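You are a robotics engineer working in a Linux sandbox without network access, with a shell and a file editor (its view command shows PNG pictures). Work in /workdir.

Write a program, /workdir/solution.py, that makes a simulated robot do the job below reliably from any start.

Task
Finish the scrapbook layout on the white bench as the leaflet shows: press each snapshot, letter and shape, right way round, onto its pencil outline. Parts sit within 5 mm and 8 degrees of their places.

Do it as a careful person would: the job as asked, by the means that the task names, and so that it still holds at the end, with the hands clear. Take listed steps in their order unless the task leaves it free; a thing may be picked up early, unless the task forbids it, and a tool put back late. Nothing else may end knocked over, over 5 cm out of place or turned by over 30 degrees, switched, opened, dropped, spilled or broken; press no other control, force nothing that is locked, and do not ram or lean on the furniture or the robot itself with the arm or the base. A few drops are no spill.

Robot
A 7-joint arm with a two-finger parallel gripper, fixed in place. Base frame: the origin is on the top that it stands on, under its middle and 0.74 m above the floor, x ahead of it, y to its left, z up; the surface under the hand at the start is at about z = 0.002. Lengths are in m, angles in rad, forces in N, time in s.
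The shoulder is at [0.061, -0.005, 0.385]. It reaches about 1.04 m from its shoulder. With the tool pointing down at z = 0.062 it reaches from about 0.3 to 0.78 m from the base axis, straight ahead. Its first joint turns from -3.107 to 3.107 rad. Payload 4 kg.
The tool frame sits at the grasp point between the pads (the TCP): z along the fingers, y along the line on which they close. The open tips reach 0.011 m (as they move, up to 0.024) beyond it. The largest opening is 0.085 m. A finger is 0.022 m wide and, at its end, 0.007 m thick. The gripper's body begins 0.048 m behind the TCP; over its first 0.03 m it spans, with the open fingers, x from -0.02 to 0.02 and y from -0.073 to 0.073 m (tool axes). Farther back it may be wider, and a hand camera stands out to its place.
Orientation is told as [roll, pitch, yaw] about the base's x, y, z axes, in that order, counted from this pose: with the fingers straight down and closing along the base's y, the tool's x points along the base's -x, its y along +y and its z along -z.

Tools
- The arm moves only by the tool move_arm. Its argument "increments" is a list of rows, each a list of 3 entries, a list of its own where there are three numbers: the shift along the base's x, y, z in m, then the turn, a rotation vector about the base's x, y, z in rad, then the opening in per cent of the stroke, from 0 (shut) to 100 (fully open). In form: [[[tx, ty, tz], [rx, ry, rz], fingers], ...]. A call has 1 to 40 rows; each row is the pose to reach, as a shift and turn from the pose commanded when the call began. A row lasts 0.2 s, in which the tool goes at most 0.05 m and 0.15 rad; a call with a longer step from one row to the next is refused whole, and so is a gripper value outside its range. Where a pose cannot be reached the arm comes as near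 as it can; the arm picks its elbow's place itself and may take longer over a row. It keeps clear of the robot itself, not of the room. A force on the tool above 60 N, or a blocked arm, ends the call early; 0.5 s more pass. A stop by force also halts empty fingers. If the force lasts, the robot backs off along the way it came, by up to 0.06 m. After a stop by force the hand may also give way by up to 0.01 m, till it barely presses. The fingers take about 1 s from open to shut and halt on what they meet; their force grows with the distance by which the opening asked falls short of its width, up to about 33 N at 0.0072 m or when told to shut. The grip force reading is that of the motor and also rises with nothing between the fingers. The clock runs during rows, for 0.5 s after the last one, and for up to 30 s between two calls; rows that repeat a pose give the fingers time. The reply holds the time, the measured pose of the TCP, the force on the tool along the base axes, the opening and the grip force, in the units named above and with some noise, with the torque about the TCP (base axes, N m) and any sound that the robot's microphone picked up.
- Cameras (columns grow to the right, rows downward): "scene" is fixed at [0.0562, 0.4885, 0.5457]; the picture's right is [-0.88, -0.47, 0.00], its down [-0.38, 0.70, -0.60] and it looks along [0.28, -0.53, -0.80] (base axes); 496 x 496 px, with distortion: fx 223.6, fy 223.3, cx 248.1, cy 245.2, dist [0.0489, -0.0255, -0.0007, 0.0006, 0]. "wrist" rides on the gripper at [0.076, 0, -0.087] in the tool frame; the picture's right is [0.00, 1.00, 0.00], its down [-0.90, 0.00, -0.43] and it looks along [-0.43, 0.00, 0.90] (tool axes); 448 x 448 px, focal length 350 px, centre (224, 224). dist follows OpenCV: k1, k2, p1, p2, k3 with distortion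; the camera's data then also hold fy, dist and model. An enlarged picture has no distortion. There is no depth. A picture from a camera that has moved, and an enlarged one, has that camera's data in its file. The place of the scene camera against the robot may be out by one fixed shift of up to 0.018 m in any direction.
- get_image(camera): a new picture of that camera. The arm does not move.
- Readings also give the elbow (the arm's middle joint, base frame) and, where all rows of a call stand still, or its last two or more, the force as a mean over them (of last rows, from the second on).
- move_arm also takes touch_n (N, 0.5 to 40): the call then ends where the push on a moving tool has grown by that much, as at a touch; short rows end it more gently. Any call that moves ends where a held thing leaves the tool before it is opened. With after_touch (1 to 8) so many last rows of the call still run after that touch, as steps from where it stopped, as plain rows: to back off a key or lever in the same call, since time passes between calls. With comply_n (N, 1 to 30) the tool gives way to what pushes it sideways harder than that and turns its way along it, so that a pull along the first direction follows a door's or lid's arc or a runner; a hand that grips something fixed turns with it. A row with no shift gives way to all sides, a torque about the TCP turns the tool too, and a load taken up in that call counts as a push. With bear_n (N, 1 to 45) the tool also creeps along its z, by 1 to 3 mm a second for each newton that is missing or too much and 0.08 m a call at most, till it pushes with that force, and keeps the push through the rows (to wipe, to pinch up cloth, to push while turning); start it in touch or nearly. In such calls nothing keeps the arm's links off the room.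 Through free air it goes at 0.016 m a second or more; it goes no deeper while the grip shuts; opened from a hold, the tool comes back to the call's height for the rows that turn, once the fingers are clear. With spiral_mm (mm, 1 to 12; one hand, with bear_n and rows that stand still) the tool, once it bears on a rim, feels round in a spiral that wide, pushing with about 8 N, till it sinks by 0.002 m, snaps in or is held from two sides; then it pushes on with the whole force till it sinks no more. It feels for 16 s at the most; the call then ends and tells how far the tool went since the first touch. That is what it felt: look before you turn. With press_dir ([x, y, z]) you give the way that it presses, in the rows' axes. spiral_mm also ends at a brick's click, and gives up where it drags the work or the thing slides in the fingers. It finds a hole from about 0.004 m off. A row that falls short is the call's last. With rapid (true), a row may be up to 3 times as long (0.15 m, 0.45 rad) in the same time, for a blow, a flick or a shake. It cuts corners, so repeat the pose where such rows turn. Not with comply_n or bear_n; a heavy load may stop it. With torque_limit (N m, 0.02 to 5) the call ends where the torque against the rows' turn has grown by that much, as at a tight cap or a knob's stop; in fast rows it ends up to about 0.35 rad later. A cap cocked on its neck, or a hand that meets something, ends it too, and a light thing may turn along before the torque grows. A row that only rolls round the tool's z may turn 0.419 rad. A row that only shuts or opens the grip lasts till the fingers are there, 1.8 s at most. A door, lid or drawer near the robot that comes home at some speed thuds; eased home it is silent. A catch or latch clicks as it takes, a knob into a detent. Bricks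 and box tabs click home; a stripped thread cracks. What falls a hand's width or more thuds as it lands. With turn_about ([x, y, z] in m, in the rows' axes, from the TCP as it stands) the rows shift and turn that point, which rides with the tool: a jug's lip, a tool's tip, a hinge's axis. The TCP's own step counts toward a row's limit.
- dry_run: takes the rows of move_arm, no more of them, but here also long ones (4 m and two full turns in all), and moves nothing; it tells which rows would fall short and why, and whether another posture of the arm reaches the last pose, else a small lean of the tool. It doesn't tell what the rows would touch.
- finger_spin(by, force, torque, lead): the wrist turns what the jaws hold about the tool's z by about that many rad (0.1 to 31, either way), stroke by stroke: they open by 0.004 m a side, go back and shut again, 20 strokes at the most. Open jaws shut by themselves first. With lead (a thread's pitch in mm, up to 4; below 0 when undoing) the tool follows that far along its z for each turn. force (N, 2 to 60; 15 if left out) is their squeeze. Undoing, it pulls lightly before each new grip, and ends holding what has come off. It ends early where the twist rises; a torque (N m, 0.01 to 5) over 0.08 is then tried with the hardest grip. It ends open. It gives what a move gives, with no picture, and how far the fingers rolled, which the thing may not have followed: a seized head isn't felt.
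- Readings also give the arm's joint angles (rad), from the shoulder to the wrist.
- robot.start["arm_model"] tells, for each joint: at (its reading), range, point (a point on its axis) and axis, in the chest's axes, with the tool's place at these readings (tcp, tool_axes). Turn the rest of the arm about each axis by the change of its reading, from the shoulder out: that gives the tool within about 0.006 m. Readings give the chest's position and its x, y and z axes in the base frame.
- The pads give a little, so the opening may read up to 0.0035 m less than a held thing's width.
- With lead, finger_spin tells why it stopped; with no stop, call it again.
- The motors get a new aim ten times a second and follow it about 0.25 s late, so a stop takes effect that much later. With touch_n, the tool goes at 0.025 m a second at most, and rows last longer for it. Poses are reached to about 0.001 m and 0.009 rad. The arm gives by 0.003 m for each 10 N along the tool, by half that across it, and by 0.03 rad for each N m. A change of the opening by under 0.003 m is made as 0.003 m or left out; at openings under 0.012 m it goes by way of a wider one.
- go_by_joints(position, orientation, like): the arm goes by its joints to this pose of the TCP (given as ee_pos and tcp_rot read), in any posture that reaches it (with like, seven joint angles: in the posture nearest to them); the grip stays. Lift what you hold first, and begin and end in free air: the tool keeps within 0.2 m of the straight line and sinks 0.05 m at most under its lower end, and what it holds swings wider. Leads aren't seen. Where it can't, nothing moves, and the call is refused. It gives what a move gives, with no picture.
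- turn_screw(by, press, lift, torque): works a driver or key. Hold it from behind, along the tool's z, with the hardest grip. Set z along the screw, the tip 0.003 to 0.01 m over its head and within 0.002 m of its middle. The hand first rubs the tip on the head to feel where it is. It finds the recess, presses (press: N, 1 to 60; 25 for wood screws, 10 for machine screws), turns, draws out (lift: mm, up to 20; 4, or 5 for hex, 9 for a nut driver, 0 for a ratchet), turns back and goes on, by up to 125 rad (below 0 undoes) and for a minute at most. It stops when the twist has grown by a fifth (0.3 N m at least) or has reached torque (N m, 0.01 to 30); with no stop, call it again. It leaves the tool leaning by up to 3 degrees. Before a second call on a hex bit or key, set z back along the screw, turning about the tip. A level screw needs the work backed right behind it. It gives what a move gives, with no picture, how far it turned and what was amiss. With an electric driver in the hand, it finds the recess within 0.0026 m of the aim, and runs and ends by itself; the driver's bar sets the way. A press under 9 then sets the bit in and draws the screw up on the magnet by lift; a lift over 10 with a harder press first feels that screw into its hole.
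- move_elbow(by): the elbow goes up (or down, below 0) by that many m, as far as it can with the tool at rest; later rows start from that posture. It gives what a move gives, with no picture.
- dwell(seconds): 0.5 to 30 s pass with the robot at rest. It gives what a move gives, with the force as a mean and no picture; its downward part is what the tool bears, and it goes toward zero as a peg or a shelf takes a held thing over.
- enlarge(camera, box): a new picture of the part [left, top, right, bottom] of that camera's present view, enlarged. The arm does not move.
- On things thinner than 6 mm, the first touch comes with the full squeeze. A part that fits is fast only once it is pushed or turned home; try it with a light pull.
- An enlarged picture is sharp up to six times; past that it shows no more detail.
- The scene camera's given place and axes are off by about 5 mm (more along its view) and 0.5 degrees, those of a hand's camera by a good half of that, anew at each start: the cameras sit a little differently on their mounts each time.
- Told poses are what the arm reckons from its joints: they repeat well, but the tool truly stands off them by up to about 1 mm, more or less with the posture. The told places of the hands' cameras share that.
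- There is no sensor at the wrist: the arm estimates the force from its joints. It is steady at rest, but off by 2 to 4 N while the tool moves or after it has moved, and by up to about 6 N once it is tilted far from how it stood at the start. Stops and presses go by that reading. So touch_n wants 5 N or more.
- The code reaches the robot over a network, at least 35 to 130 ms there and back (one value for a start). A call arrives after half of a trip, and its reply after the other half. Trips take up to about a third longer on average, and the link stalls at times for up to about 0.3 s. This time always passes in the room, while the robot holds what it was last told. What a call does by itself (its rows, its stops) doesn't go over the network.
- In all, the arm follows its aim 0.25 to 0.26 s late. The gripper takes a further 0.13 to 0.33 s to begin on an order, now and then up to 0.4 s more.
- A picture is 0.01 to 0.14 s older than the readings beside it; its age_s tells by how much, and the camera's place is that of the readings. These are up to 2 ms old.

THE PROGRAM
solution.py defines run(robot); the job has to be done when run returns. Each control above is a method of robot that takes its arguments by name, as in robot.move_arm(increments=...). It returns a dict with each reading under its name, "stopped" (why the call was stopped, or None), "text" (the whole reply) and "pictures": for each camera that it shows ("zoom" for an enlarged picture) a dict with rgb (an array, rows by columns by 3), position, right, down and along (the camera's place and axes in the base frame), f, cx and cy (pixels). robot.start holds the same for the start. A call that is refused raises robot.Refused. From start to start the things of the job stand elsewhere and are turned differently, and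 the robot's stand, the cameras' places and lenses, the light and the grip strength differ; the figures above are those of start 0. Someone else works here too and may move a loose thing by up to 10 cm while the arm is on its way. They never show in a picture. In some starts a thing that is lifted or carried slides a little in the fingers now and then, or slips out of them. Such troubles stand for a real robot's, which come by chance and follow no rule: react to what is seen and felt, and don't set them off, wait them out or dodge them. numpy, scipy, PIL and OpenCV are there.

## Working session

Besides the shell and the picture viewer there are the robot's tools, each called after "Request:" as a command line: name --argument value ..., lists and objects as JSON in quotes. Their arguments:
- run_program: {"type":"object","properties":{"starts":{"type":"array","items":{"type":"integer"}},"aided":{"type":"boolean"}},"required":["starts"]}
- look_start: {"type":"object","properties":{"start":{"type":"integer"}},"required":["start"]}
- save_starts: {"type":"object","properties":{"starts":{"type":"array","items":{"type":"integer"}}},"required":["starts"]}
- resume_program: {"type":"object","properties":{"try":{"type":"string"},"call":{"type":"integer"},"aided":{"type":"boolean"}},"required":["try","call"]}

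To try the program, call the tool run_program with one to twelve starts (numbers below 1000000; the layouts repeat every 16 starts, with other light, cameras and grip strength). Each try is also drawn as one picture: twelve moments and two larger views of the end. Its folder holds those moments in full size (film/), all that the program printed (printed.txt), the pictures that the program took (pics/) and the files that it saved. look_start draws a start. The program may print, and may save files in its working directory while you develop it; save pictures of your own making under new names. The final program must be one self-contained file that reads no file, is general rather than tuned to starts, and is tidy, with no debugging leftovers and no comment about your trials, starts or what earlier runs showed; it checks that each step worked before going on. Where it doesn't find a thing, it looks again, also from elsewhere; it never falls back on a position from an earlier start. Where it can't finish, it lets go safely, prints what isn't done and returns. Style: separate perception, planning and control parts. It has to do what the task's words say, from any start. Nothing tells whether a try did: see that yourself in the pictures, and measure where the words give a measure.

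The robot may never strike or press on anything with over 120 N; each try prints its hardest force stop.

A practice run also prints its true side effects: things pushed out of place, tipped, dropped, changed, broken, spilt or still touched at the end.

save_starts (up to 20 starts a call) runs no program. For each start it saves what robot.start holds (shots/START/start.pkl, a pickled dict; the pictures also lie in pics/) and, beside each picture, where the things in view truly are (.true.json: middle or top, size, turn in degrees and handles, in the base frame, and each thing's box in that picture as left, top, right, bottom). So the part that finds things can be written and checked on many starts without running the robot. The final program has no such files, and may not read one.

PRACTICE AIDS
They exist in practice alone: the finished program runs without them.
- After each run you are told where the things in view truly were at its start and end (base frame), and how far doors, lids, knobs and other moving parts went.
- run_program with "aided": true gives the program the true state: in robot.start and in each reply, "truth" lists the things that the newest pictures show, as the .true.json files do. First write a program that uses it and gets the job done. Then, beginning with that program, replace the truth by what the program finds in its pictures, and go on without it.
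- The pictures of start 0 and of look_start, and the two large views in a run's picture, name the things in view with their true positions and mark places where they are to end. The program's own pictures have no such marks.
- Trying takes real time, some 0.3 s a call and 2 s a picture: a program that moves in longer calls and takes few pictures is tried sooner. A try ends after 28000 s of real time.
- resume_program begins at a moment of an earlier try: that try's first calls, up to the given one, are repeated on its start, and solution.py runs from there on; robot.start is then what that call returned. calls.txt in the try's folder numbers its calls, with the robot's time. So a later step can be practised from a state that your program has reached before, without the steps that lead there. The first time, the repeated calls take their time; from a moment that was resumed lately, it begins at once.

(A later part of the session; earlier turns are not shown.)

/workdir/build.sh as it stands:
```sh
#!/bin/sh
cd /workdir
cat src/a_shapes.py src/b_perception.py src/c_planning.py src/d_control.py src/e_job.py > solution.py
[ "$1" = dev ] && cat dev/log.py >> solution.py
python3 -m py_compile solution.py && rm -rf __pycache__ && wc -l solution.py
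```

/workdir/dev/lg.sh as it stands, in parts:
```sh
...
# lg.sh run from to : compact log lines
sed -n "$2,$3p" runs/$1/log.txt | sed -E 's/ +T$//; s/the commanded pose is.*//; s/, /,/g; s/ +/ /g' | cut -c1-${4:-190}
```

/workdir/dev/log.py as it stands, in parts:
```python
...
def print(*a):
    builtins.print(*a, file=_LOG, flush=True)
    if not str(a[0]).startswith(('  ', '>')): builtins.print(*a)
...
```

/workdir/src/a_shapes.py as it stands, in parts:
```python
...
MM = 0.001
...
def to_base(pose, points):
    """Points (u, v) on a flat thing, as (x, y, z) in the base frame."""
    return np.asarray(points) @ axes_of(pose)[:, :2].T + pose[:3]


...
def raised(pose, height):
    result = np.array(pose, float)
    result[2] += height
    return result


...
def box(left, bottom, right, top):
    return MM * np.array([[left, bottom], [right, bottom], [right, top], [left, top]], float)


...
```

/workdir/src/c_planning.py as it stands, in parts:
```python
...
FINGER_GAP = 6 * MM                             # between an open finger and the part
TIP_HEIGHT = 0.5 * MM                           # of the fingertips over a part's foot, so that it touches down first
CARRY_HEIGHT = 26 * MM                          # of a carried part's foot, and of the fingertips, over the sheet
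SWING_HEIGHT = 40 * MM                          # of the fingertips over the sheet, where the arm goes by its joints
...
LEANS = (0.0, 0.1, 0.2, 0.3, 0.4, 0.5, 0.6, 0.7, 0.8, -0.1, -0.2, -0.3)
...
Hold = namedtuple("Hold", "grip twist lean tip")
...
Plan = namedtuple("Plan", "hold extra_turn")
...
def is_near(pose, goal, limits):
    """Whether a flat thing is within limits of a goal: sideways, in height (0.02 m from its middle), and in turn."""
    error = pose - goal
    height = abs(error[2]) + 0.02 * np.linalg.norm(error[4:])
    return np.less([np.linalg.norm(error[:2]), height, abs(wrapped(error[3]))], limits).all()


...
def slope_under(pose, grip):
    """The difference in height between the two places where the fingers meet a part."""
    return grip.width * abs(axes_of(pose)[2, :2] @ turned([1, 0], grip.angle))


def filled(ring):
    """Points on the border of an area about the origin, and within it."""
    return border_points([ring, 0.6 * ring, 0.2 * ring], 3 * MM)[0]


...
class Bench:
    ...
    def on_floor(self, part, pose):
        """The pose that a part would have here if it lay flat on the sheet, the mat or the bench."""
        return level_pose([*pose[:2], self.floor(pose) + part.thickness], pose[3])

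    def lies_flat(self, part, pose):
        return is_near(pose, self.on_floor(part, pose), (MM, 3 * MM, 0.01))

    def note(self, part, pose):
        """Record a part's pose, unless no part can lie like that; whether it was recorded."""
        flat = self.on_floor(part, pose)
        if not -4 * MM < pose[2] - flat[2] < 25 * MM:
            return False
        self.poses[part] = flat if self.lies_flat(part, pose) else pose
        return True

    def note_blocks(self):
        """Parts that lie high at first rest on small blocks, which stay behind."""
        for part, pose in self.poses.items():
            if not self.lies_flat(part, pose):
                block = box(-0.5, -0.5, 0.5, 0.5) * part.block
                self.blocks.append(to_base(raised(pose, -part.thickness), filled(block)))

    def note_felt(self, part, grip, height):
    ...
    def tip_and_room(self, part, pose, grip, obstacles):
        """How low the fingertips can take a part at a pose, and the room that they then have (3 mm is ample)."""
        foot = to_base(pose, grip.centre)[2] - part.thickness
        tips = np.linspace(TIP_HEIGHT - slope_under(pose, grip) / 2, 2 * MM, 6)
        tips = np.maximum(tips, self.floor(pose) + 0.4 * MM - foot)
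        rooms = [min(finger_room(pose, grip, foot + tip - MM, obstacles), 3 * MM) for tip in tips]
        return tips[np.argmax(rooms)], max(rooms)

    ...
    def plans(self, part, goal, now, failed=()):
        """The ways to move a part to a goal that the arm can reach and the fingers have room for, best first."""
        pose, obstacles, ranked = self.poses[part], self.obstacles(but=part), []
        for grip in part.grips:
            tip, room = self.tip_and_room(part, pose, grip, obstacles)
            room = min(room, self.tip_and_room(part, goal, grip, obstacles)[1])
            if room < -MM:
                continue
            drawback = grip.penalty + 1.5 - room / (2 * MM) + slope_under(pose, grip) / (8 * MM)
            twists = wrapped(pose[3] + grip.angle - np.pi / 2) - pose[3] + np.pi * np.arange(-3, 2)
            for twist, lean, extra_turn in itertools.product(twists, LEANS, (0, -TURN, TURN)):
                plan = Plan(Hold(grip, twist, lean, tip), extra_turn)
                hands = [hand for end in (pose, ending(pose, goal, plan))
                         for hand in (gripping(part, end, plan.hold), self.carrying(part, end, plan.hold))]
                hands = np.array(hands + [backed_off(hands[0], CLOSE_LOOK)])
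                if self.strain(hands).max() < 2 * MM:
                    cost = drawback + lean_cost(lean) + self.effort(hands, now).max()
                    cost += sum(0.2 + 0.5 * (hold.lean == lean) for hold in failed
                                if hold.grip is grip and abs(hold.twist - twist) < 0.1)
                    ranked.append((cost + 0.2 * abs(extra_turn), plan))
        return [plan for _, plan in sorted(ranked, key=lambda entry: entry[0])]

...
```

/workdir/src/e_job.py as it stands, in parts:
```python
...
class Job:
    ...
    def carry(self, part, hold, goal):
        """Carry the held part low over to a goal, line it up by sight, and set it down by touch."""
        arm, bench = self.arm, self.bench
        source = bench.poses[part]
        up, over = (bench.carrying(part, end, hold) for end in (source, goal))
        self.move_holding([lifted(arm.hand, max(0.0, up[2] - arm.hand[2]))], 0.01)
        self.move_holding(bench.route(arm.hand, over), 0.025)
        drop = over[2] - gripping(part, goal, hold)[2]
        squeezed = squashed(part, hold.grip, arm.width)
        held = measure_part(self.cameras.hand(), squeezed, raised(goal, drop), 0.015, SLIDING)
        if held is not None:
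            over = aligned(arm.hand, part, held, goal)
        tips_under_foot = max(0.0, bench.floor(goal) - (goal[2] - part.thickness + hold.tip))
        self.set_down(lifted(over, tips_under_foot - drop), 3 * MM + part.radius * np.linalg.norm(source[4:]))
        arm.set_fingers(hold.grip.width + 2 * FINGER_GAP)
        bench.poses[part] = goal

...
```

```bash
cd /workdir && L=runs/026_start23/log.txt; for r in 106,134 355,378 394,408 503,515 614,628 646,657; do sed -n ${r}p $L | sed -E 's/ q \[[^]]*\] el [0-9.]+//' | cut -c1-210; echo; done
```

```text
  #64 t109.5 J0.01 [0.113, -0.2677, 0.0887] [-0.002, 0.002, 2.365] F [1.6, 1.2, 1.1] w 0.0852 0.0   T
  #65 t111.1 n2 [0.1134, -0.2686, 0.0888] [-0.002, 0.0, 2.366] F [1.1, 2.3, 0.4] w 0.0684 0.1   T
  #66 pic get_image
    sight3 green snapshot [ 0.1132 -0.2684  0.0193  3.9376 -0.0019 -0.001 ] like 0.85 share 0.60 dguess [ 0.  -0.2  0.   0.2] err [0.2 0.6 2.3 0.6] tilt 0
> grasp green snapshot grip 0 twist -7.85 lean 0.0 tip 0.5
  #68 t113.0 n3 [0.1132, -0.2682, 0.0488] [-0.002, 0.0, 2.366] F [0.8, -1.1, 1.9] w 0.0684 0.0   T
  #69 t114.6 n5T [0.1135, -0.2686, 0.0336] [-0.002, 0.0, 2.365] F [0.4, -0.1, 0.3] w 0.0684 0.1   T
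  #70 t116.4 n3 [0.1137, -0.2686, 0.0341] [0.007, -0.003, 2.365] F [1.6, 2.4, -0.4] w 0.056 19.7   T
  #71 t117.6 n3 [0.1137, -0.2686, 0.0341] [0.007, -0.003, 2.365] F [1.5, 2.4, -0.4] w 0.056 19.1   T
> carry green snapshot grip 0 twist -7.85 lean 0.0 tip 0.5 
  #72 t118.8 n3 [0.1136, -0.2683, 0.0502] [-0.002, 0.002, 2.365] F [0.5, 0.8, 0.8] w 0.056 19.3   T
  #73 t121.6 n11 [0.3114, -0.126, 0.0507] [-0.002, 0.0, 2.361] F [1.0, 0.9, -0.9] w 0.056 19.5   T
  #74 pic get_image
    sight3 green snapshot [ 0.3112 -0.1264  0.0359  3.9291  0.      0.    ] like 0.66 share 0.50 dguess [-0.6 -0.1  0.   0. ] err [ 0.2 -0.4  1.9  0.1] tilt 1
  #75 t123.4 n3 [0.3117, -0.1263, 0.0339] [-0.003, 0.0, 2.353] F [0.4, 1.3, 0.3] w 0.056 19.9   T
  #76 t124.8 n5T [0.3116, -0.1272, 0.0277] [-0.002, 0.0, 2.353] F [-0.4, 0.4, 1.2] w 0.056 19.1 stopped in row 4: the force on the tool changed by as much as was aske  T
  #77 t126.1 n3T [0.3116, -0.1267, 0.0276] [0.002, 0.0, 2.355] F [-0.4, 1.5, 2.3] w 0.056 18.8 stopped in row 3: the force on the tool changed by as much as was aske  T
  #78 t127.3 n3 [0.3115, -0.1267, 0.0276] [0.002, 0.0, 2.355] F [-0.1, 1.9, 2.4] w 0.056 19.3   T
> carry green snapshot grip 0 twist -7.85 lean 0.0 tip 0.5 
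  #79 t128.7 n4 [0.3114, -0.1264, 0.05] [0.0, 0.0, 2.355] F [-1.2, 0.7, 1.3] w 0.056 19.6   T
  #80 t131.5 n11 [0.1127, -0.2685, 0.0499] [0.005, -0.003, 2.365] F [-0.1, 1.2, 0.0] w 0.056 19.7   T
  #81 pic get_image
    sight3 green snapshot [ 0.1139 -0.2707  0.0359  3.9317 -0.0019 -0.001 ] like 0.66 share 0.49 dguess [ 0.7 -2.4  0.  -0.3] err [ 1.9 -2.7  2.9  0.3] tilt 0
  #82 t133.2 n3 [0.1139, -0.2682, 0.0426] [-0.002, 0.002, 2.365] F [0.1, 0.7, 1.1] w 0.056 19.0   T
  #83 t134.8 n4T [0.1142, -0.2684, 0.0343] [0.0, 0.002, 2.365] F [1.3, 0.4, 1.8] w 0.056 19.2 stopped in row 4: the force on the tool changed by as much as was aske  T
  #84 t136.4 n3 [0.1141, -0.2684, 0.0343] [-0.002, 0.002, 2.365] F [0.3, 0.6, 0.1] w 0.068 0.0   T
  #85 t138.0 n5 [0.1139, -0.2682, 0.0768] [-0.002, 0.002, 2.365] F [-0.9, 1.9, 0.4] w 0.068 0.0   T
  #86 t140.2 n3 [0.1139, -0.2685, 0.0768] [-0.002, 0.002, 2.365] F [-0.9, 1.9, 0.6] w 0.0 19.8   T
  #87 t142.2 n3 [0.1139, -0.2684, 0.0767] [-0.002, 0.002, 2.365] F [-0.8, 1.8, 0.4] w 0.0428 0.0   T

  #231 pic get_image
    sight3 letter P [ 0.6335  0.1835  0.0215  3.9332  0.0155 -0.0079] like 0.96 share 0.87 dguess [ 2.3  2.3  0.  -0.1] err [0.5 0.5 3.5 0.4] tilt 0
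> grasp letter P grip 90 twist -6.28 lean 0.0 tip 0.4
  #233 t334.6 n4 [0.6374, 0.1866, 0.0528] [-0.005, 0.004, -2.346] F [-0.5, 0.7, 1.4] w 0.052 0.0   T
  #234 t336.4 n6T [0.6377, 0.1871, 0.0379] [0.002, -0.002, -2.354] F [0.0, 0.7, -0.8] w 0.052 0.2   T
  #235 t338.3 n3 [0.6376, 0.1871, 0.0393] [0.004, 0.0, -2.354] F [2.8, -0.2, 2.0] w 0.0352 0.6   T
  #236 t339.5 n3 [0.6376, 0.187, 0.0394] [0.004, 0.0, -2.354] F [2.9, -0.4, 2.8] w 0.0352 0.7   T
  #237 t340.7 n3 [0.6373, 0.1871, 0.0378] [-0.002, -0.009, -2.355] F [-1.8, 0.8, 1.6] w 0.0524 0.1   T
  #238 t342.5 n3 [0.6387, 0.1867, 0.0406] [0.0, 0.0, -2.353] F [2.3, 1.0, 5.1] w 0.0312 0.8   T
  #239 t343.7 n3 [0.6385, 0.1868, 0.0409] [0.0, 0.0, -2.353] F [1.8, 0.3, 5.0] w 0.0312 0.2   T
  #240 t345.5 n3 [0.6376, 0.1864, 0.038] [-0.003, -0.002, -2.353] F [1.4, 0.7, 0.1] w 0.0524 0.0   T
  #241 t347.3 n3 [0.6386, 0.1869, 0.041] [-0.003, 0.0, -2.353] F [0.4, 0.0, 3.7] w 0.0316 0.7   T
  #242 t348.5 n3 [0.6386, 0.1869, 0.041] [-0.003, 0.0, -2.353] F [0.3, 0.1, 3.7] w 0.0316 0.8   T
> carry letter P grip 90 twist -6.28 lean 0.0 tip 0.4 
  #243 t349.7 n3 [0.6377, 0.1864, 0.051] [-0.003, -0.002, -2.353] F [1.0, 0.3, 1.0] w 0.0312 0.0   T
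  #244 t350.9 n3 [0.6377, 0.1864, 0.0508] [-0.003, -0.002, -2.353] F [0.8, 0.3, 1.1] w 0.0312 0.0   T
  #245 t352.1 n3 [0.6377, 0.1864, 0.0508] [-0.003, -0.002, -2.353] F [1.0, 0.3, 0.8] w 0.0312 0.1   T
  #246 t353.6 n4 [0.6375, 0.1868, 0.0766] [-0.003, -0.002, -2.353] F [-0.5, 0.3, 0.5] w 0.0312 0.1   T
  #247 t355.4 n3 [0.6375, 0.1869, 0.0766] [0.005, -0.007, -2.353] F [-0.8, -0.2, 0.7] w 0.0 25.0   T
  #248 t356.6 n3 [0.6376, 0.1869, 0.0765] [-0.002, -0.004, -2.352] F [-1.1, -0.2, -0.1] w 0.0424 0.0   T
> survey  
  #249 t358.7 J0.00 [0.6107, 0.1617, 0.2882] [-0.002, 0.298, -2.401] F [-1.1, 1.1, 1.4] w 0.0424 0.1   T
  #250 t359.8 n2 [0.6105, 0.1615, 0.2881] [0.0, 0.298, -2.401] F [-0.8, 1.6, 0.9] w 0.0852 0.1   T
  #251 pic get_image

  #260 pic get_image
    sight3 letter P [ 0.6331  0.1834  0.0208  3.9405  0.0128 -0.0066] like 0.96 share 0.92 dguess [ 1.1  1.1  0.  -0. ] err [ 0.1 -0.6  2.8 -0.2] tilt 0
> grasp letter P grip 90 twist -6.28 lean 0.1 tip 0.4
  #262 t380.7 n4 [0.6358, 0.1852, 0.0533] [0.002, 0.103, -2.335] F [0.8, -0.8, 0.7] w 0.0524 0.0   T
  #263 t382.5 n6T [0.6352, 0.1853, 0.0384] [0.002, 0.103, -2.344] F [-0.1, -0.3, 2.0] w 0.0524 0.1   T
  #264 t384.5 n3 [0.6356, 0.1853, 0.0393] [0.002, 0.103, -2.344] F [0.8, -1.2, 3.7] w 0.0352 2.4   T
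  #265 t385.7 n3 [0.6355, 0.1854, 0.0393] [0.002, 0.103, -2.344] F [1.0, -2.1, 4.2] w 0.0352 2.1   T
> carry letter P grip 90 twist -6.28 lean 0.1 tip 0.4 
  #266 t387.1 n3 [0.6353, 0.1859, 0.0537] [0.002, 0.103, -2.344] F [-1.0, -0.2, 1.1] w 0.034 0.2 stopped in row 3: the held thing left the tool; the commanded pose is   T
  #267 t388.3 n3 [0.6352, 0.1859, 0.0536] [0.002, 0.103, -2.344] F [-1.1, -0.4, 1.1] w 0.034 0.1   T
  #268 t389.7 n4 [0.6356, 0.1856, 0.0777] [0.002, 0.103, -2.344] F [0.9, 0.2, 0.4] w 0.034 0.1   T
  #269 t391.5 n3 [0.6357, 0.1857, 0.0777] [0.002, 0.103, -2.344] F [0.8, 0.3, 0.1] w 0.0 27.8   T
  #270 t393.5 n3 [0.6357, 0.1857, 0.0776] [0.002, 0.103, -2.344] F [0.9, 0.3, 0.4] w 0.0424 0.0   T
> survey  
  #271 t395.7 n8 [0.6078, 0.1604, 0.2881] [-0.003, 0.297, -2.405] F [-0.5, 1.1, 0.2] w 0.0852 0.0   T

  #321 pic get_image
    sight3 letter P [ 0.6319  0.1826  0.0189  3.9444  0.0121 -0.028 ] like 0.97 share 0.88 dguess [ 0.9 -0.5  0.  -0.1] err [-1.1 -1.4  0.9 -0. ] tilt 0
> grasp letter P grip 90 twist -9.42 lean 0.0 tip 0.3
  #323 t464.1 n4 [0.6351, 0.1864, 0.0494] [-0.003, 0.005, 0.804] F [-0.7, 0.1, 0.9] w 0.0524 0.1   T
  #324 t465.7 n5T [0.6349, 0.1863, 0.0348] [-0.003, 0.005, 0.804] F [1.5, -0.2, 0.3] w 0.0524 0.0   T
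  #325 t467.8 n3 [0.6361, 0.1864, 0.0349] [-0.002, -0.007, 0.804] F [-1.4, 0.9, 1.6] w 0.0408 1.3 stopped in row 3: the held thing left the tool; the commanded pose is   T
  #326 t469.0 n3 [0.6362, 0.1864, 0.035] [-0.002, -0.007, 0.804] F [-0.2, 0.9, 2.4] w 0.036 4.8   T
  #327 t470.2 n3 [0.6362, 0.1864, 0.035] [-0.002, -0.005, 0.804] F [-0.3, 0.9, 2.3] w 0.0364 4.7   T
> carry letter P grip 90 twist -9.42 lean 0.0 tip 0.3 
  #328 t471.4 n3 [0.6364, 0.1861, 0.0533] [-0.002, -0.007, 0.804] F [0.8, 0.7, -0.2] w 0.036 4.5   T
  #329 t475.4 n17 [0.4445, -0.1442, 0.0527] [0.003, -0.003, 0.787] F [0.0, 0.7, 0.9] w 0.036 4.1   T
  #330 pic get_image
    sight3 letter P [ 0.4393 -0.1492  0.0369  3.9483  0.      0.    ] like 0.89 share 0.72 dguess [-2.1 -1.8  0.   1.1] err [-1.7 -1.2  0.9  1.2] tilt 0

  #408 pic get_image
    sight3 letter C [ 0.5859  0.1366  0.0189  3.9934  0.0202 -0.0195] like 0.93 share 0.59 dguess [0.8 0.8 0.  3.7] err [-0.1  0.6  0.9  3.8] tilt 0
> grasp letter C grip 90 twist -6.28 lean 0.0 tip 0.5
  #410 t576.9 n3 [0.5858, 0.1353, 0.0503] [0.002, 0.003, -2.295] F [1.3, 2.0, 0.1] w 0.052 0.1   T
  #411 t578.7 n6T [0.5854, 0.136, 0.0349] [0.0, 0.002, -2.286] F [-0.5, 0.2, 0.3] w 0.052 0.0   T
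  #412 t580.5 n3 [0.5854, 0.1367, 0.0376] [0.003, 0.002, -2.286] F [-0.7, -0.5, 3.7] w 0.036 3.4   T
  #413 t581.8 n3 [0.5856, 0.1368, 0.0381] [0.003, 0.002, -2.286] F [-1.3, -0.4, 4.1] w 0.0364 4.1   T
> carry letter C grip 90 twist -6.28 lean 0.0 tip 0.5 
  #414 t582.8 n3 [0.5858, 0.1362, 0.0522] [0.0, 0.002, -2.286] F [0.8, 0.2, -0.2] w 0.0352 0.0 stopped in row 3: the held thing left the tool; the commanded pose is   T
  #415 t584.0 n3 [0.5859, 0.1362, 0.0522] [0.0, 0.002, -2.286] F [0.5, 0.3, -0.3] w 0.0352 0.0   T
  #416 t585.4 n4 [0.586, 0.1361, 0.0776] [0.0, 0.002, -2.286] F [-0.7, 1.6, 0.2] w 0.0352 0.2   T
  #417 t587.2 n3 [0.586, 0.1361, 0.0775] [0.0, 0.002, -2.286] F [-0.7, 1.3, 0.2] w 0.0 27.4   T
  #418 t589.2 n3 [0.586, 0.1361, 0.0775] [0.0, 0.002, -2.286] F [-0.8, 1.4, 0.0] w 0.042 0.2   T
> survey  
  #419 t591.4 J0.02 [0.5636, 0.1062, 0.2888] [0.0, 0.298, -2.199] F [-0.4, -0.1, 1.2] w 0.042 0.0   T

  #430 pic get_image
    sight3 letter C [ 0.5865  0.1364  0.02    4.0053 -0.0013 -0.0362] like 0.93 share 0.66 dguess [0.3 1.  0.  3.9] err [-0.5  0.4  2.   4.5] tilt 0
> grasp letter C grip 90 twist -6.28 lean 0.1 tip -0.0
  #432 t611.2 n4 [0.5846, 0.1348, 0.0512] [-0.002, 0.103, -2.276] F [0.1, 1.8, 0.2] w 0.052 0.1   T
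  #433 t612.8 n5T [0.5853, 0.1344, 0.0368] [0.0, 0.105, -2.276] F [-2.4, 0.2, 1.5] w 0.052 0.0   T
  #434 t614.8 n3 [0.5851, 0.1345, 0.0369] [0.007, 0.099, -2.274] F [0.0, 1.6, 1.1] w 0.0364 2.9   T
  #435 t616.0 n3 [0.5851, 0.1345, 0.0369] [0.007, 0.099, -2.274] F [0.0, 1.5, 1.2] w 0.0364 3.5   T
> carry letter C grip 90 twist -6.28 lean 0.1 tip -0.0 
  #436 t617.2 n3 [0.5849, 0.1342, 0.0534] [0.0, 0.105, -2.276] F [-1.4, 1.3, -0.4] w 0.0364 3.6   T
  #437 t619.9 n10 [0.5242, -0.0642, 0.054] [-0.002, 0.101, -2.36] F [0.2, -0.7, 0.8] w 0.0364 3.4   T
  #438 pic get_image
    sight3 letter C [ 0.5262 -0.0617  0.0369  3.8898  0.      0.    ] like 0.83 share 0.69 dguess [ 0.3  0.9  0.  -2.2] err [0.2 0.3 0.9 2.9] tilt 2
```

```bash
cd /workdir && for s in 15 17 25; do echo "=== $s"; n=$(grep -n "While laying" runs/026_start$s/log.txt | head -1 | cut -d: -f1); sed -n "$((n-32)),$((n-6))p" runs/026_start$s/log.txt | sed -E 's/ q \[[^]]*\] el [0-9.]+//' | grep -v sight6 | cut -c1-200; done
```

```text
=== 15
> lay letter N
> approach letter N 
  #309 t440.7 J0.01 [0.3104, 0.1201, 0.2043] [-0.002, 0.002, -1.571] F [-1.0, 0.4, -1.2] w 0.0852 0.2   T
  #310 t445.2 J0.03 [0.3183, 0.3041, 0.0779] [0.002, 0.696, -1.567] F [-0.1, 1.6, -2.3] w 0.0852 0.1   T
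  #311 t446.2 n2 [0.3185, 0.304, 0.0777] [-0.005, 0.703, -1.572] F [-0.8, 0.8, -2.8] w 0.0524 0.1   T
  #312 pic get_image
    sight3 letter N [0.318  0.3465 0.0178 4.7135 0.0119 0.    ] like 0.98 share 0.91 dguess [-0.2  0.3  0.  -0.1] err [-0.   1.5 -0.2  0.1] tilt 0
> grasp letter N grip 90 twist -6.28 lean 0.7 tip 0.5
  #314 t448.0 n4 [0.3178, 0.3399, 0.0506] [-0.007, 0.703, -1.573] F [-0.4, 0.8, -1.9] w 0.0524 0.1   T
  #315 t449.8 n5T [0.318, 0.3397, 0.0358] [-0.005, 0.703, -1.573] F [-0.1, 1.6, -0.6] w 0.0524 0.1   T
  #316 t451.0 n3 [0.3182, 0.3399, 0.0361] [0.003, 0.696, -1.567] F [-0.5, 1.3, -0.4] w 0.0352 11.6   T
  #317 t452.0 n3 [0.3181, 0.3397, 0.0361] [0.003, 0.696, -1.567] F [-0.8, 1.4, -1.3] w 0.0376 2.5 stopped in row 3: the held thing left the tool; the commanded pose is   T
  #318 t453.4 n3 [0.3181, 0.3395, 0.0362] [0.003, 0.698, -1.567] F [-0.8, 1.4, -1.2] w 0.0432 1.2 stopped in row 3: the held thing left the tool; the commanded pose is   T
> carry letter N grip 90 twist -6.28 lean 0.7 tip 0.5 
  #319 t455.0 n3 [0.3181, 0.3397, 0.0548] [0.002, 0.698, -1.567] F [-1.0, 2.2, -2.0] w 0.0348 0.0   T
  #320 t456.2 n3 [0.3182, 0.3397, 0.0548] [0.002, 0.698, -1.567] F [-1.0, 2.3, -2.0] w 0.0348 0.0   T
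  #321 t457.4 n3 [0.3182, 0.3397, 0.0548] [0.002, 0.698, -1.567] F [-1.0, 2.3, -2.0] w 0.0348 0.0   T
  #322 t458.6 n3 [0.3179, 0.3395, 0.0788] [0.004, 0.697, -1.567] F [-1.9, 0.5, -2.3] w 0.0348 0.1   T
  #323 t459.9 n3 [0.318, 0.3396, 0.0788] [0.003, 0.698, -1.567] F [-1.9, 0.5, -2.3] w 0.0 24.6   T
  #324 t461.9 n3 [0.318, 0.3395, 0.0787] [0.003, 0.698, -1.567] F [-1.9, 0.5, -2.3] w 0.042 0.0   T
> survey  
  #325 t466.6 J0.04 [0.3171, 0.3029, 0.2887] [0.003, 0.302, -1.597] F [0.1, 0.5, -2.4] w 0.042 0.1   T
  #326 t468.1 n2 [0.317, 0.3026, 0.2874] [-0.005, 0.299, -1.606] F [-0.2, -0.2, -3.2] w 0.0852 0.1   T
  #327 pic get_image
  #328 pic enlarge
  #329 t475.0 J0.03 [0.3132, 0.1833, 0.2432] [-0.004, 0.796, -1.599] F [-1.4, 2.2, -3.0] w 0.0852 0.1   T
=== 17
  #403 t586.8 n3 [0.2435, 0.4611, 0.034] [0.0, 0.007, 3.138] F [-0.2, -1.9, 1.3] w 0.04 3.2   T
  #404 t588.0 n3 [0.2435, 0.461, 0.034] [0.0, 0.007, 3.138] F [-0.1, -1.8, 1.6] w 0.04 2.8   T
> carry heart grip 0 twist -7.85 lean 0.0 tip 0.0 
  #405 t589.2 n3 [0.2437, 0.4611, 0.0523] [0.0, 0.007, 3.138] F [0.2, -0.2, 0.1] w 0.04 3.2   T
  #406 t592.3 n19 [0.3655, 0.1907, 0.0523] [-0.003, -0.004, 3.14] F [0.5, 0.0, 0.4] w 0.0387 0.0 stopped in row 13: the held thing left the tool; the commanded pose is  T
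  #407 t593.5 n3 [0.3655, 0.1907, 0.0523] [0.0, -0.002, 3.138] F [-0.1, 0.9, -0.1] w 0.0387 0.0   T
  #408 t594.9 n4 [0.3652, 0.1907, 0.0786] [0.0, -0.002, 3.138] F [0.3, -1.9, -0.7] w 0.0387 0.1   T
  #409 t596.9 n3 [0.3653, 0.1907, 0.0785] [0.0, -0.002, 3.138] F [0.2, -1.8, -0.7] w 0.0 33.4   T
  #410 t598.9 n3 [0.3653, 0.1907, 0.0785] [0.0, -0.002, 3.138] F [0.4, -1.8, -0.7] w 0.0429 0.1   T
> survey  
  #411 t601.4 J0.01 [0.3282, 0.1928, 0.2888] [0.002, 0.3, 3.084] F [0.7, -0.9, -0.5] w 0.0429 0.0   T
  #412 t603.1 n2 [0.3288, 0.193, 0.2878] [-0.003, 0.297, 3.082] F [1.5, -2.2, 0.4] w 0.0851 0.2   T
  #413 pic get_image
  #414 pic enlarge
  REFUSED #415 go_by_joints {'position': [0.21371609629048333, 0.2941634899085226, 0.2709860113035722], 'orientation': [0.00014513331260523898, 0.5998877593876011, 2.88318529957503], 'like': [1.621272
  #416 t606.9 n6 [0.2135, 0.2943, 0.2704] [0.002, 0.604, 2.883] F [2.2, -2.7, 2.0] w 0.0851 0.1   T
  #417 pic get_image
  #418 pic enlarge
    triang heart [0.3257 0.2651 0.0159 4.8892 0.0233 0.0193] tiltdeg 1.7 err [-0.3  0.1 -1.1  0.1] tilt 0
  #419 t610.5 J0.02 [0.2899, 0.2742, 0.2904] [0.0, 0.3, 2.882] F [-0.6, -1.5, 0.6] w 0.0851 0.1   T
  #420 t611.6 n2 [0.2897, 0.2748, 0.2896] [0.0, 0.3, 2.882] F [0.3, -2.4, 0.4] w 0.0851 0.0   T
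  #421 pic get_image
  #422 pic enlarge
  #423 t622.4 J0.01 [0.2495, 0.2995, 0.2785] [0.001, -0.101, -0.604] F [1.2, -1.7, 0.4] w 0.0851 0.0   T
=== 25
    sight3 teal snapshot [0.3097 0.1077 0.0104 4.7144 0.     0.    ] like 0.83 share 1.00 dguess [-0.6 -0.4  0.   0.1] err [-0.3 -0.3  0.4  0.1] tilt 0
> survey  
> lay letter P
> approach letter P 
  #150 t247.5 J0.02 [0.3177, 0.3822, 0.0888] [0.0, -0.005, -1.569] F [2.3, -2.1, 1.6] w 0.0848 0.1   T
  #151 t248.5 n2 [0.3184, 0.3813, 0.0886] [0.004, 0.004, -1.571] F [1.2, -1.3, 0.7] w 0.052 0.2   T
  #152 pic get_image
    sight3 letter P [ 0.3183  0.377   0.0174  4.7135 -0.0041 -0.0002] like 0.98 share 0.97 dguess [ 0.3  0.2  0.  -0. ] err [ 0.3 -0.  -0.6  0.1] tilt 0
> grasp letter P grip 90 twist -6.28 lean 0.0 tip 0.5
  #154 t250.5 n4 [0.3185, 0.3816, 0.0483] [0.004, 0.004, -1.569] F [1.3, -0.9, 2.7] w 0.052 0.1   T
  #155 t252.2 n5T [0.3186, 0.3818, 0.0334] [0.004, 0.004, -1.569] F [2.9, -2.1, 2.5] w 0.052 0.1   T
  #156 t253.4 n3 [0.3185, 0.3816, 0.0333] [-0.005, 0.007, -1.571] F [1.2, -1.7, 2.4] w 0.0364 3.8   T
  #157 t254.7 n3 [0.3186, 0.3816, 0.0333] [-0.003, 0.007, -1.571] F [1.4, -1.7, 2.2] w 0.0368 3.6   T
> carry letter P grip 90 twist -6.28 lean 0.0 tip 0.5 
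  #158 t255.9 n3 [0.3187, 0.3817, 0.0532] [-0.003, 0.007, -1.569] F [2.2, -2.7, -1.7] w 0.0364 3.5   T
  #159 t260.0 n17 [0.4164, 0.0131, 0.053] [-0.002, -0.004, -1.567] F [0.6, -0.5, 0.8] w 0.0348 0.0 stopped in row 17: the held thing left the tool; the commanded pose is  T
  #160 t261.2 n3 [0.4164, 0.0132, 0.053] [-0.002, -0.005, -1.567] F [0.6, -0.6, 0.7] w 0.0348 0.0   T
  #161 t262.7 n4 [0.4166, 0.013, 0.0785] [0.0, -0.003, -1.569] F [2.1, -1.0, -0.6] w 0.0348 0.0   T
  #162 t264.5 n3 [0.4166, 0.0131, 0.0783] [-0.002, -0.004, -1.567] F [2.2, -1.1, -0.6] w 0.0 22.4   T
  #163 t266.4 n3 [0.4165, 0.0131, 0.0783] [-0.002, -0.004, -1.567] F [2.2, -1.0, -0.5] w 0.0424 0.1   T
> survey  
  #164 t269.9 J0.03 [0.4151, -0.0243, 0.2884] [0.002, 0.3, -1.599] F [1.5, -0.1, -0.3] w 0.0424 0.1   T
  #165 t271.5 n2 [0.4157, -0.0234, 0.2879] [0.002, 0.3, -1.599] F [2.1, -0.6, -1.1] w 0.0848 0.0   T
  #166 pic get_image
  #167 pic enlarge
  #168 t276.4 J0.04 [0.4097, 0.1141, 0.2777] [0.0, -0.098, -1.602] F [1.5, -2.7, 1.9] w 0.0848 0.0   T
```

```bash
cd /workdir && python3 - <<'E'
import re,glob,json,numpy as np,collections
e=[];first=[]
for f in sorted(glob.glob('runs/0[12]*_start*/log.txt')):
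    if int(f[5:8])<15: continue
    laid=False
    for l in open(f):
        if l.startswith('> lay'): laid=True
        m=re.match(r'\s+triang (.*?) \[(.*?)\] tiltdeg (\S+) err \[(.*?)\] tilt (\d+)',l)
        if m:
            er=np.array(m.group(4).split(),float); p=np.array(m.group(2).split(),float)
            (e if laid else first).append((er[2],float(m.group(3)),int(m.group(5)),p[2]-er[2]/1e3,f[5:-8],m.group(1)))
for name,a in (('first',first),('later',[x for x in e if x[2]<=1])):
    z=np.array([x[0] for x in a]);t=np.array([x[1] for x in a])
    print(name,len(a),'z',np.percentile(z,[0,1,5,50,95,99,100]),'tilt',np.percentile(t,[50,90,95,99,100]))
    print(sorted(a,key=lambda x:-abs(x[0]))[:6]); print(sorted(a,key=lambda x:-x[1])[:8])
print(collections.Counter((x[2]) for x in e))
c=collections.Counter()
for f in glob.glob('shots/*/pics/*scene*.true.json'):
    d=json.load(open(f)); d=d if isinstance(d,list) else d['things']
    for x in d:
        if 'foot_top_z' in x: c[(x['name'][:12] if 'sticker' not in x['name'] else 'letter',tuple(x['foot_top_z']))]+=1
for k in sorted(c): print(k,c[k])
E
```

```text
first 408 z [-2.7   -2.2   -1.8   -0.55   1.1    2.293  3.6  ] tilt [0.9   1.9   2.2   4.251 6.9  ]
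[(np.float64(3.6), 6.9, 0, np.float64(0.018000000000000002), '024_start1', 'heart'), (np.float64(-2.7), 2.3, 0, np.float64(0.018), '016_start7', 'letter O'), (np.float64(-2.7), 0.4, 0, np.float64(0.019), '016_start7', 'flower'), (np.float64(2.5), 1.2, 0, np.float64(0.018000000000000002), '024_start1', 'letter R'), (np.float64(-2.4), 2.2, 0, np.float64(0.018), '016_start7', 'letter N'), (np.float64(2.4), 1.6, 0, np.float64(0.018000000000000002), '024_start1', 'letter P')]
[(np.float64(3.6), 6.9, 0, np.float64(0.018000000000000002), '024_start1', 'heart'), (np.float64(1.5), 6.1, 0, np.float64(0.018), '024_start1', 'letter C'), (np.float64(-0.7), 5.4, 0, np.float64(0.018), '026_start25', 'heart'), (np.float64(-0.7), 4.6, 0, np.float64(0.018), '026_start0', 'heart'), (np.float64(0.6), 4.3, 0, np.float64(0.019), '024_start1', 'flower'), (np.float64(-1.0), 3.6, 0, np.float64(0.018000000000000002), '026_start18', 'heart'), (np.float64(-1.3), 3.3, 0, np.float64(0.018), '023_start3', 'heart'), (np.float64(-1.8), 2.6, 0, np.float64(0.019), '022_start13', 'flower')]
later 567 z [-3.9   -2.9   -2.4   -0.6    1.37   2.902  4.   ] tilt [ 0.9    1.9    2.2    7.434 10.9  ]
[(np.float64(4.0), 7.4, 0, np.float64(0.018), '026_start23', 'heart'), (np.float64(-3.9), 7.6, 0, np.float64(0.012), '022_start11', 'flower'), (np.float64(3.7), 0.7, 0, np.float64(0.018000000000000002), '026_start23', 'letter R'), (np.float64(3.5), 1.0, 0, np.float64(0.018), '026_start23', 'letter P'), (np.float64(-3.4), 0.4, 0, np.float64(0.019), '019_start0', 'flower'), (np.float64(3.3), 1.0, 0, np.float64(0.018), '026_start23', 'letter F')]
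[(np.float64(-2.9), 10.9, 0, np.float64(0.01), '022_start11', 'heart'), (np.float64(-2.8), 9.1, 0, np.float64(0.017), '022_start13', 'heart'), (np.float64(-2.5), 9.0, 0, np.float64(0.017), '022_start14', 'heart'), (np.float64(-2.5), 8.6, 0, np.float64(0.011000000000000001), '022_start13', 'heart'), (np.float64(-3.9), 7.6, 0, np.float64(0.012), '022_start11', 'flower'), (np.float64(-1.8), 7.5, 0, np.float64(0.011), '022_start13', 'heart'), (np.float64(4.0), 7.4, 0, np.float64(0.018), '026_start23', 'heart'), (np.float64(-1.9), 7.2, 0, np.float64(0.011000000000000001), '022_start13', 'heart')]
Counter({0: 562, 20: 23, 9: 17, 10: 12, 2: 10, 19: 9, 1: 5, 8: 4, 3: 4, 6: 3, 7: 3, 22: 3, 11: 3, 33: 2, 30: 2, 27: 2, 12: 2, 35: 2, 15: 1, 25: 1, 37: 1, 13: 1, 16: 1, 4: 1, 14: 1, 23: 1, 5: 1, 44: 1, 31: 1})
('blue foam fl', (0.011, 0.019)) 16
('green framed', (0.011, 0.017)) 16
('letter', (0.011, 0.018)) 112
('pencil marke', (0.003, 0.004)) 14
('pink framed ', (0.011, 0.017)) 16
('red foam hea', (0.011, 0.018)) 16
('scrapbook la', (0.0, 0.265)) 11
('teal framed ', (0.011, 0.017)) 16
```

```bash
cd /workdir && python3 - <<'E'
def sub(f,a,b):
    s=open(f).read(); assert s.count(a)==1,(f,a); open(f,'w').write(s.replace(a,b))
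P='src/c_planning.py'
sub(P,'''TIP_HEIGHT = 0.5 * MM                           # of the fingertips over a part's foot, so that it touches down first
''','''BLOCK_HEIGHT = 8 * MM                           # of the small blocks on which the parts are set out
''')
sub(P,'''def filled(ring):''','''def best_tip(pose, grip, lean):
    """The fingertips' height over a part's foot.  Upright, they let it touch down first; leaning, they need depth."""
    return 0.5 * MM - 3.5 * MM * abs(lean) - slope_under(pose, grip) / 2


def filled(ring):''')
sub(P,'np.linspace(TIP_HEIGHT - slope_under(pose, grip) / 2, 2 * MM, 6)','np.linspace(best_tip(pose, grip, max(LEANS)), 2 * MM, 6)')
sub(P,'plan = Plan(Hold(grip, twist, lean, tip), extra_turn)','plan = Plan(Hold(grip, twist, lean, max(tip, best_tip(pose, grip, lean))), extra_turn)')
sub(P,'''        return is_near(pose, self.on_floor(part, pose), (MM, 3 * MM, 0.01))

    def note(self, part, pose):
        """Record a part's pose, unless no part can lie like that; whether it was recorded."""
        flat = self.on_floor(part, pose)
        if not -4 * MM < pose[2] - flat[2] < 25 * MM:
            return False
        self.poses[part] = flat if self.lies_flat(part, pose) else pose
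        return True
''','''        return pose[2] + 0.02 * np.linalg.norm(pose[4:]) < self.on_floor(part, pose)[2] + 3 * MM

    def settled(self, part, pose):
        """A measured pose, made exact in its height and tilt if the part lies level on the floor or on a block."""
        flat = self.on_floor(part, pose)
        if self.lies_flat(part, pose):
            return flat
        on_block = raised(flat, BLOCK_HEIGHT)
        is_over_block = any(np.linalg.norm(block[:, :2].mean(axis=0) - pose[:2]) < 8 * MM for block in self.blocks)
        return on_block if is_over_block and is_near(pose, on_block, (MM, 6 * MM, 0.01)) else pose

    def note(self, part, pose):
        """Record a part's pose, unless no part can lie like that; whether it was recorded."""
        if not -4 * MM < pose[2] - self.on_floor(part, pose)[2] < 25 * MM:
            return False
        self.poses[part] = self.settled(part, pose)
        return True
''')
sub(P,'''                block = box(-0.5, -0.5, 0.5, 0.5) * part.block
                self.blocks.append(to_base(raised(pose, -part.thickness), filled(block)))
''','''                top = raised(self.on_floor(part, pose), BLOCK_HEIGHT - part.thickness)
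                self.blocks.append(to_base(top, filled(box(-0.5, -0.5, 0.5, 0.5) * part.block)))
                self.poses[part] = self.settled(part, pose)
''')
sub('src/e_job.py','tips_under_foot - drop), 3 * MM +','tips_under_foot - drop), 4 * MM +')
E
./build.sh dev; awk 'length > 120 {print FILENAME": "FNR": "length}' src/*.py
```

```text
1663 solution.py
```

Request:
run_program --starts '[23,15,1,7,18,25]' --aided true

```text
start 23: the program ran to its end; ended at 648 s after 465 calls; force stops 0; side effects: none; picture: runs/027_start23/film.png
truly, at the start (base frame, m): foam sticker c middle [0.586, 0.136, 0.014], turned -135.0 degrees; foam sticker r middle [0.688, 0.128, 0.014], turned -135.0 degrees; foam sticker o middle [0.484, 0.145, 0.014], turned -135.0 degrees; foam sticker p middle [0.633, 0.183, 0.014], turned -135.0 degrees; foam sticker f middle [0.578, 0.238, 0.014], turned -135.0 degrees; foam sticker u middle [0.641, 0.081, 0.014], turned -135.0 degrees; foam sticker n middle [0.54, 0.09, 0.014], turned -135.0 degrees; teal framed snapshot middle [0.232, -0.32, 0.014], turned -135.0 degrees; pink framed snapshot middle [0.18, -0.202, 0.014], turned -135.0 degrees; green framed snapshot middle [0.113, -0.269, 0.014], turned -135.0 degrees; red foam heart middle [0.529, 0.194, 0.014], turned -135.0 degrees; blue foam flower middle [0.595, 0.035, 0.015], turned -135.0 degrees; scrapbook layout leaflet middle [0.571, -0.253, 0.133], turned -134.0 degrees; pencil marked layout sheet middle [0.375, -0.064, 0.004], turned -135.0 degrees
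truly, at the end (base frame, m): foam sticker c middle [0.527, -0.064, 0.008], turned -136.0 degrees; foam sticker r middle [0.498, -0.092, 0.008], turned -137.0 degrees; foam sticker o middle [0.47, -0.121, 0.008], turned -135.0 degrees; foam sticker p middle [0.442, -0.148, 0.008], turned -136.0 degrees; foam sticker f middle [0.281, -0.007, 0.008], turned -138.0 degrees; foam sticker u middle [0.251, -0.037, 0.008], turned -135.0 degrees; foam sticker n middle [0.223, -0.065, 0.008], turned -136.0 degrees; teal framed snapshot middle [0.437, -0.002, 0.007], turned -136.0 degrees; pink framed snapshot middle [0.375, -0.065, 0.007], turned -135.0 degrees; green framed snapshot middle [0.312, -0.127, 0.007], turned -135.0 degrees; red foam heart middle [0.377, -0.207, 0.007], turned -135.0 degrees; blue foam flower middle [0.363, 0.076, 0.008], turned -135.0 degrees; pencil marked layout sheet middle [0.375, -0.064, 0.004], turned -135.0 degrees; scrapbook layout leaflet middle [0.571, -0.253, 0.133], turned -134.0 degrees
While laying the letter F: stopped in row 3: the held thing left the tool; the commanded pose is now the measured one
All parts are pressed onto their outlines.
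real 724 cpu 62 calls 465

start 15: the program ran to its end; ended at 605 s after 443 calls; force stops 0; side effects: none; picture: runs/027_start15/film.png
truly, at the start (base frame, m): foam sticker c middle [0.318, 0.411, 0.014], turned -90.0 degrees; foam sticker r middle [0.396, 0.477, 0.014], turned -90.0 degrees; foam sticker o middle [0.24, 0.345, 0.014], turned -90.0 degrees; foam sticker p middle [0.318, 0.477, 0.014], turned -90.0 degrees; foam sticker f middle [0.24, 0.477, 0.014], turned -90.0 degrees; foam sticker u middle [0.396, 0.411, 0.014], turned -90.0 degrees; foam sticker n middle [0.318, 0.345, 0.014], turned -90.0 degrees; teal framed snapshot middle [0.39, -0.162, 0.014], turned -90.0 degrees; pink framed snapshot middle [0.27, -0.115, 0.014], turned -90.0 degrees; green framed snapshot middle [0.27, -0.21, 0.014], turned -90.0 degrees; red foam heart middle [0.237, 0.411, 0.014], turned -90.0 degrees; blue foam flower middle [0.396, 0.345, 0.015], turned -90.0 degrees; scrapbook layout leaflet middle [0.579, 0.12, 0.133], turned -90.0 degrees; pencil marked layout sheet middle [0.31, 0.12, 0.004], turned -90.0 degrees
truly, at the end (base frame, m): foam sticker c middle [0.417, 0.226, 0.008], turned -90.0 degrees; foam sticker r middle [0.417, 0.186, 0.008], turned -91.0 degrees; foam sticker o middle [0.418, 0.147, 0.008], turned -90.0 degrees; foam sticker p middle [0.417, 0.107, 0.008], turned -91.0 degrees; foam sticker f middle [0.205, 0.093, 0.008], turned -91.0 degrees; foam sticker u middle [0.204, 0.052, 0.008], turned -90.0 degrees; foam sticker n middle [0.204, 0.013, 0.008], turned -91.0 degrees; teal framed snapshot middle [0.309, 0.208, 0.007], turned -90.0 degrees; pink framed snapshot middle [0.309, 0.119, 0.007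], turned -90.0 degrees; green framed snapshot middle [0.31, 0.033, 0.007], turned -90.0 degrees; red foam heart middle [0.413, 0.02, 0.007], turned -90.0 degrees; blue foam flower middle [0.204, 0.21, 0.008], turned -90.0 degrees; pencil marked layout sheet middle [0.31, 0.12, 0.004], turned -90.0 degrees; scrapbook layout leaflet middle [0.579, 0.12, 0.133], turned -90.0 degrees
All parts are pressed onto their outlines.
real 661 cpu 60 calls 443

start 1: the program ran to its end; ended at 607 s after 441 calls; force stops 0; side effects: none; picture: runs/027_start1/film.png
truly, at the start (base frame, m): foam sticker c middle [0.318, 0.461, 0.014], turned -90.0 degrees; foam sticker r middle [0.396, 0.527, 0.014], turned -90.0 degrees; foam sticker o middle [0.24, 0.395, 0.014], turned -90.0 degrees; foam sticker p middle [0.318, 0.527, 0.014], turned -90.0 degrees; foam sticker f middle [0.24, 0.527, 0.014], turned -90.0 degrees; foam sticker u middle [0.396, 0.461, 0.014], turned -90.0 degrees; foam sticker n middle [0.318, 0.395, 0.014], turned -90.0 degrees; teal framed snapshot middle [0.39, -0.112, 0.014], turned -90.0 degrees; pink framed snapshot middle [0.27, -0.065, 0.014], turned -90.0 degrees; green framed snapshot middle [0.27, -0.16, 0.014], turned -90.0 degrees; red foam heart middle [0.237, 0.461, 0.014], turned -90.0 degrees; blue foam flower middle [0.396, 0.395, 0.015], turned -90.0 degrees
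truly, at the end (base frame, m): foam sticker c middle [0.417, 0.278, 0.008], turned -90.0 degrees; foam sticker r middle [0.417, 0.238, 0.008], turned -91.0 degrees; foam sticker o middle [0.417, 0.197, 0.008], turned -90.0 degrees; foam sticker p middle [0.417, 0.159, 0.008], turned -90.0 degrees; foam sticker f middle [0.204, 0.142, 0.008], turned -90.0 degrees; foam sticker u middle [0.203, 0.102, 0.008], turned -91.0 degrees; foam sticker n middle [0.203, 0.063, 0.008], turned -91.0 degrees; teal framed snapshot middle [0.311, 0.258, 0.007], turned -90.0 degrees; pink framed snapshot middle [0.312, 0.17, 0.007], turned -90.0 degrees; green framed snapshot middle [0.31, 0.082, 0.007], turned -90.0 degrees; red foam heart middle [0.414, 0.071, 0.007], turned -90.0 degrees; blue foam flower middle [0.203, 0.26, 0.008], turned -90.0 degrees; pencil marked layout sheet middle [0.31, 0.17, 0.004], turned -90.0 degrees; scrapbook layout leaflet middle [0.589, 0.12, 0.133], turned -90.0 degrees
All parts are pressed onto their outlines.
real 694 cpu 61 calls 441

start 7: the program ran to its end; ended at 617 s after 465 calls; force stops 0; side effects: none; picture: runs/027_start7/film.png
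truly, at the start (base frame, m): foam sticker c middle [0.586, 0.136, 0.014], turned -135.0 degrees; foam sticker r middle [0.688, 0.128, 0.014], turned -135.0 degrees; foam sticker o middle [0.484, 0.145, 0.014], turned -135.0 degrees; foam sticker p middle [0.633, 0.183, 0.014], turned -135.0 degrees; foam sticker f middle [0.578, 0.238, 0.014], turned -135.0 degrees; foam sticker u middle [0.641, 0.081, 0.014], turned -135.0 degrees; foam sticker n middle [0.54, 0.09, 0.014], turned -135.0 degrees; teal framed snapshot middle [0.232, -0.32, 0.014], turned -135.0 degrees; pink framed snapshot middle [0.18, -0.202, 0.014], turned -135.0 degrees; green framed snapshot middle [0.113, -0.269, 0.014], turned -135.0 degrees; red foam heart middle [0.529, 0.194, 0.014], turned -135.0 degrees; blue foam flower middle [0.595, 0.035, 0.015], turned -135.0 degrees
truly, at the end (base frame, m): foam sticker c middle [0.526, -0.064, 0.008], turned -135.0 degrees; foam sticker r middle [0.498, -0.092, 0.008], turned -136.0 degrees; foam sticker o middle [0.469, -0.121, 0.008], turned -135.0 degrees; foam sticker p middle [0.441, -0.149, 0.008], turned -136.0 degrees; foam sticker f middle [0.278, -0.01, 0.008], turned -136.0 degrees; foam sticker u middle [0.253, -0.036, 0.008], turned -136.0 degrees; foam sticker n middle [0.224, -0.065, 0.008], turned -135.0 degrees; teal framed snapshot middle [0.437, -0.002, 0.007], turned -136.0 degrees; pink framed snapshot middle [0.375, -0.065, 0.007], turned -135.0 degrees; green framed snapshot middle [0.312, -0.125, 0.007], turned -135.0 degrees; red foam heart middle [0.378, -0.208, 0.007], turned -135.0 degrees; blue foam flower middle [0.362, 0.076, 0.008], turned -135.0 degrees; pencil marked layout sheet middle [0.375, -0.064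, 0.004], turned -135.0 degrees; scrapbook layout leaflet middle [0.571, -0.253, 0.133], turned -134.0 degrees
All parts are pressed onto their outlines.
real 731 cpu 61 calls 465

start 18: the program ran to its end; ended at 621 s after 458 calls; force stops 0; side effects: none; picture: runs/027_start18/film.png
truly, at the start (base frame, m): foam sticker c middle [0.318, 0.461, 0.014], turned -90.0 degrees; foam sticker r middle [0.396, 0.527, 0.014], turned -90.0 degrees; foam sticker o middle [0.24, 0.395, 0.014], turned -90.0 degrees; foam sticker p middle [0.318, 0.527, 0.014], turned -90.0 degrees; foam sticker f middle [0.24, 0.527, 0.014], turned -90.0 degrees; foam sticker u middle [0.396, 0.461, 0.014], turned -90.0 degrees; foam sticker n middle [0.318, 0.395, 0.014], turned -90.0 degrees; teal framed snapshot middle [0.39, -0.112, 0.014], turned -90.0 degrees; pink framed snapshot middle [0.27, -0.065, 0.014], turned -90.0 degrees; green framed snapshot middle [0.27, -0.16, 0.014], turned -90.0 degrees; red foam heart middle [0.237, 0.461, 0.014], turned -90.0 degrees; blue foam flower middle [0.396, 0.395, 0.015], turned -90.0 degrees; scrapbook layout leaflet middle [0.585, 0.201, 0.133], turned -91.0 degrees; pencil marked layout sheet middle [0.31, 0.17, 0.004], turned -90.0 degrees
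truly, at the end (base frame, m): foam sticker c middle [0.417, 0.278, 0.008], turned -92.0 degrees; foam sticker r middle [0.417, 0.237, 0.008], turned -91.0 degrees; foam sticker o middle [0.417, 0.197, 0.008], turned -90.0 degrees; foam sticker p middle [0.417, 0.158, 0.008], turned -91.0 degrees; foam sticker f middle [0.204, 0.139, 0.008], turned -90.0 degrees; foam sticker u middle [0.203, 0.102, 0.008], turned -90.0 degrees; foam sticker n middle [0.202, 0.063, 0.008], turned -90.0 degrees; teal framed snapshot middle [0.31, 0.258, 0.007], turned -90.0 degrees; pink framed snapshot middle [0.309, 0.169, 0.007], turned -90.0 degrees; green framed snapshot middle [0.309, 0.081, 0.007], turned -90.0 degrees; red foam heart middle [0.413, 0.07, 0.007], turned -90.0 degrees; blue foam flower middle [0.202, 0.26, 0.008], turned -90.0 degrees; pencil marked layout sheet middle [0.31, 0.171, 0.004], turned -90.0 degrees; scrapbook layout leaflet middle [0.585, 0.201, 0.133], turned -91.0 degrees
All parts are pressed onto their outlines.
real 689 cpu 60 calls 458

start 25: the program ran to its end; ended at 681 s after 464 calls; force stops 0; side effects: none; picture: runs/027_start25/film.png
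truly, at the start (base frame, m): foam sticker c middle [0.318, 0.311, 0.014], turned -90.0 degrees; foam sticker r middle [0.396, 0.377, 0.014], turned -90.0 degrees; foam sticker o middle [0.24, 0.245, 0.014], turned -90.0 degrees; foam sticker p middle [0.318, 0.377, 0.014], turned -90.0 degrees; foam sticker f middle [0.24, 0.377, 0.014], turned -90.0 degrees; foam sticker u middle [0.396, 0.311, 0.014], turned -90.0 degrees; foam sticker n middle [0.318, 0.245, 0.014], turned -90.0 degrees; teal framed snapshot middle [0.39, -0.262, 0.014], turned -90.0 degrees; pink framed snapshot middle [0.27, -0.215, 0.014], turned -90.0 degrees; green framed snapshot middle [0.27, -0.31, 0.014], turned -90.0 degrees; red foam heart middle [0.237, 0.311, 0.014], turned -90.0 degrees; blue foam flower middle [0.396, 0.245, 0.015], turned -90.0 degrees; scrapbook layout leaflet middle [0.587, 0.04, 0.133], turned -89.0 degrees; pencil marked layout sheet middle [0.31, 0.02, 0.004], turned -90.0 degrees
truly, at the end (base frame, m): foam sticker c middle [0.418, 0.127, 0.008], turned -92.0 degrees; foam sticker r middle [0.418, 0.087, 0.008], turned -92.0 degrees; foam sticker o middle [0.417, 0.049, 0.008], turned -90.0 degrees; foam sticker p middle [0.417, 0.008, 0.008], turned -91.0 degrees; foam sticker f middle [0.204, -0.009, 0.008], turned -90.0 degrees; foam sticker u middle [0.204, -0.048, 0.008], turned -90.0 degrees; foam sticker n middle [0.204, -0.088, 0.008], turned -90.0 degrees; teal framed snapshot middle [0.31, 0.108, 0.007], turned -90.0 degrees; pink framed snapshot middle [0.31, 0.021, 0.007], turned -90.0 degrees; green framed snapshot middle [0.311, -0.068, 0.007], turned -90.0 degrees; red foam heart middle [0.415, -0.079, 0.007], turned -90.0 degrees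; blue foam flower middle [0.204, 0.11, 0.008], turned -90.0 degrees; pencil marked layout sheet middle [0.311, 0.02, 0.004], turned -90.0 degrees; scrapbook layout leaflet middle [0.587, 0.04, 0.133], turned -89.0 degrees
While laying the teal snapshot: stopped in row 6: the held thing left the tool; the commanded pose is now the measured one
All parts are pressed onto their outlines.
real 752 cpu 62 calls 464
```

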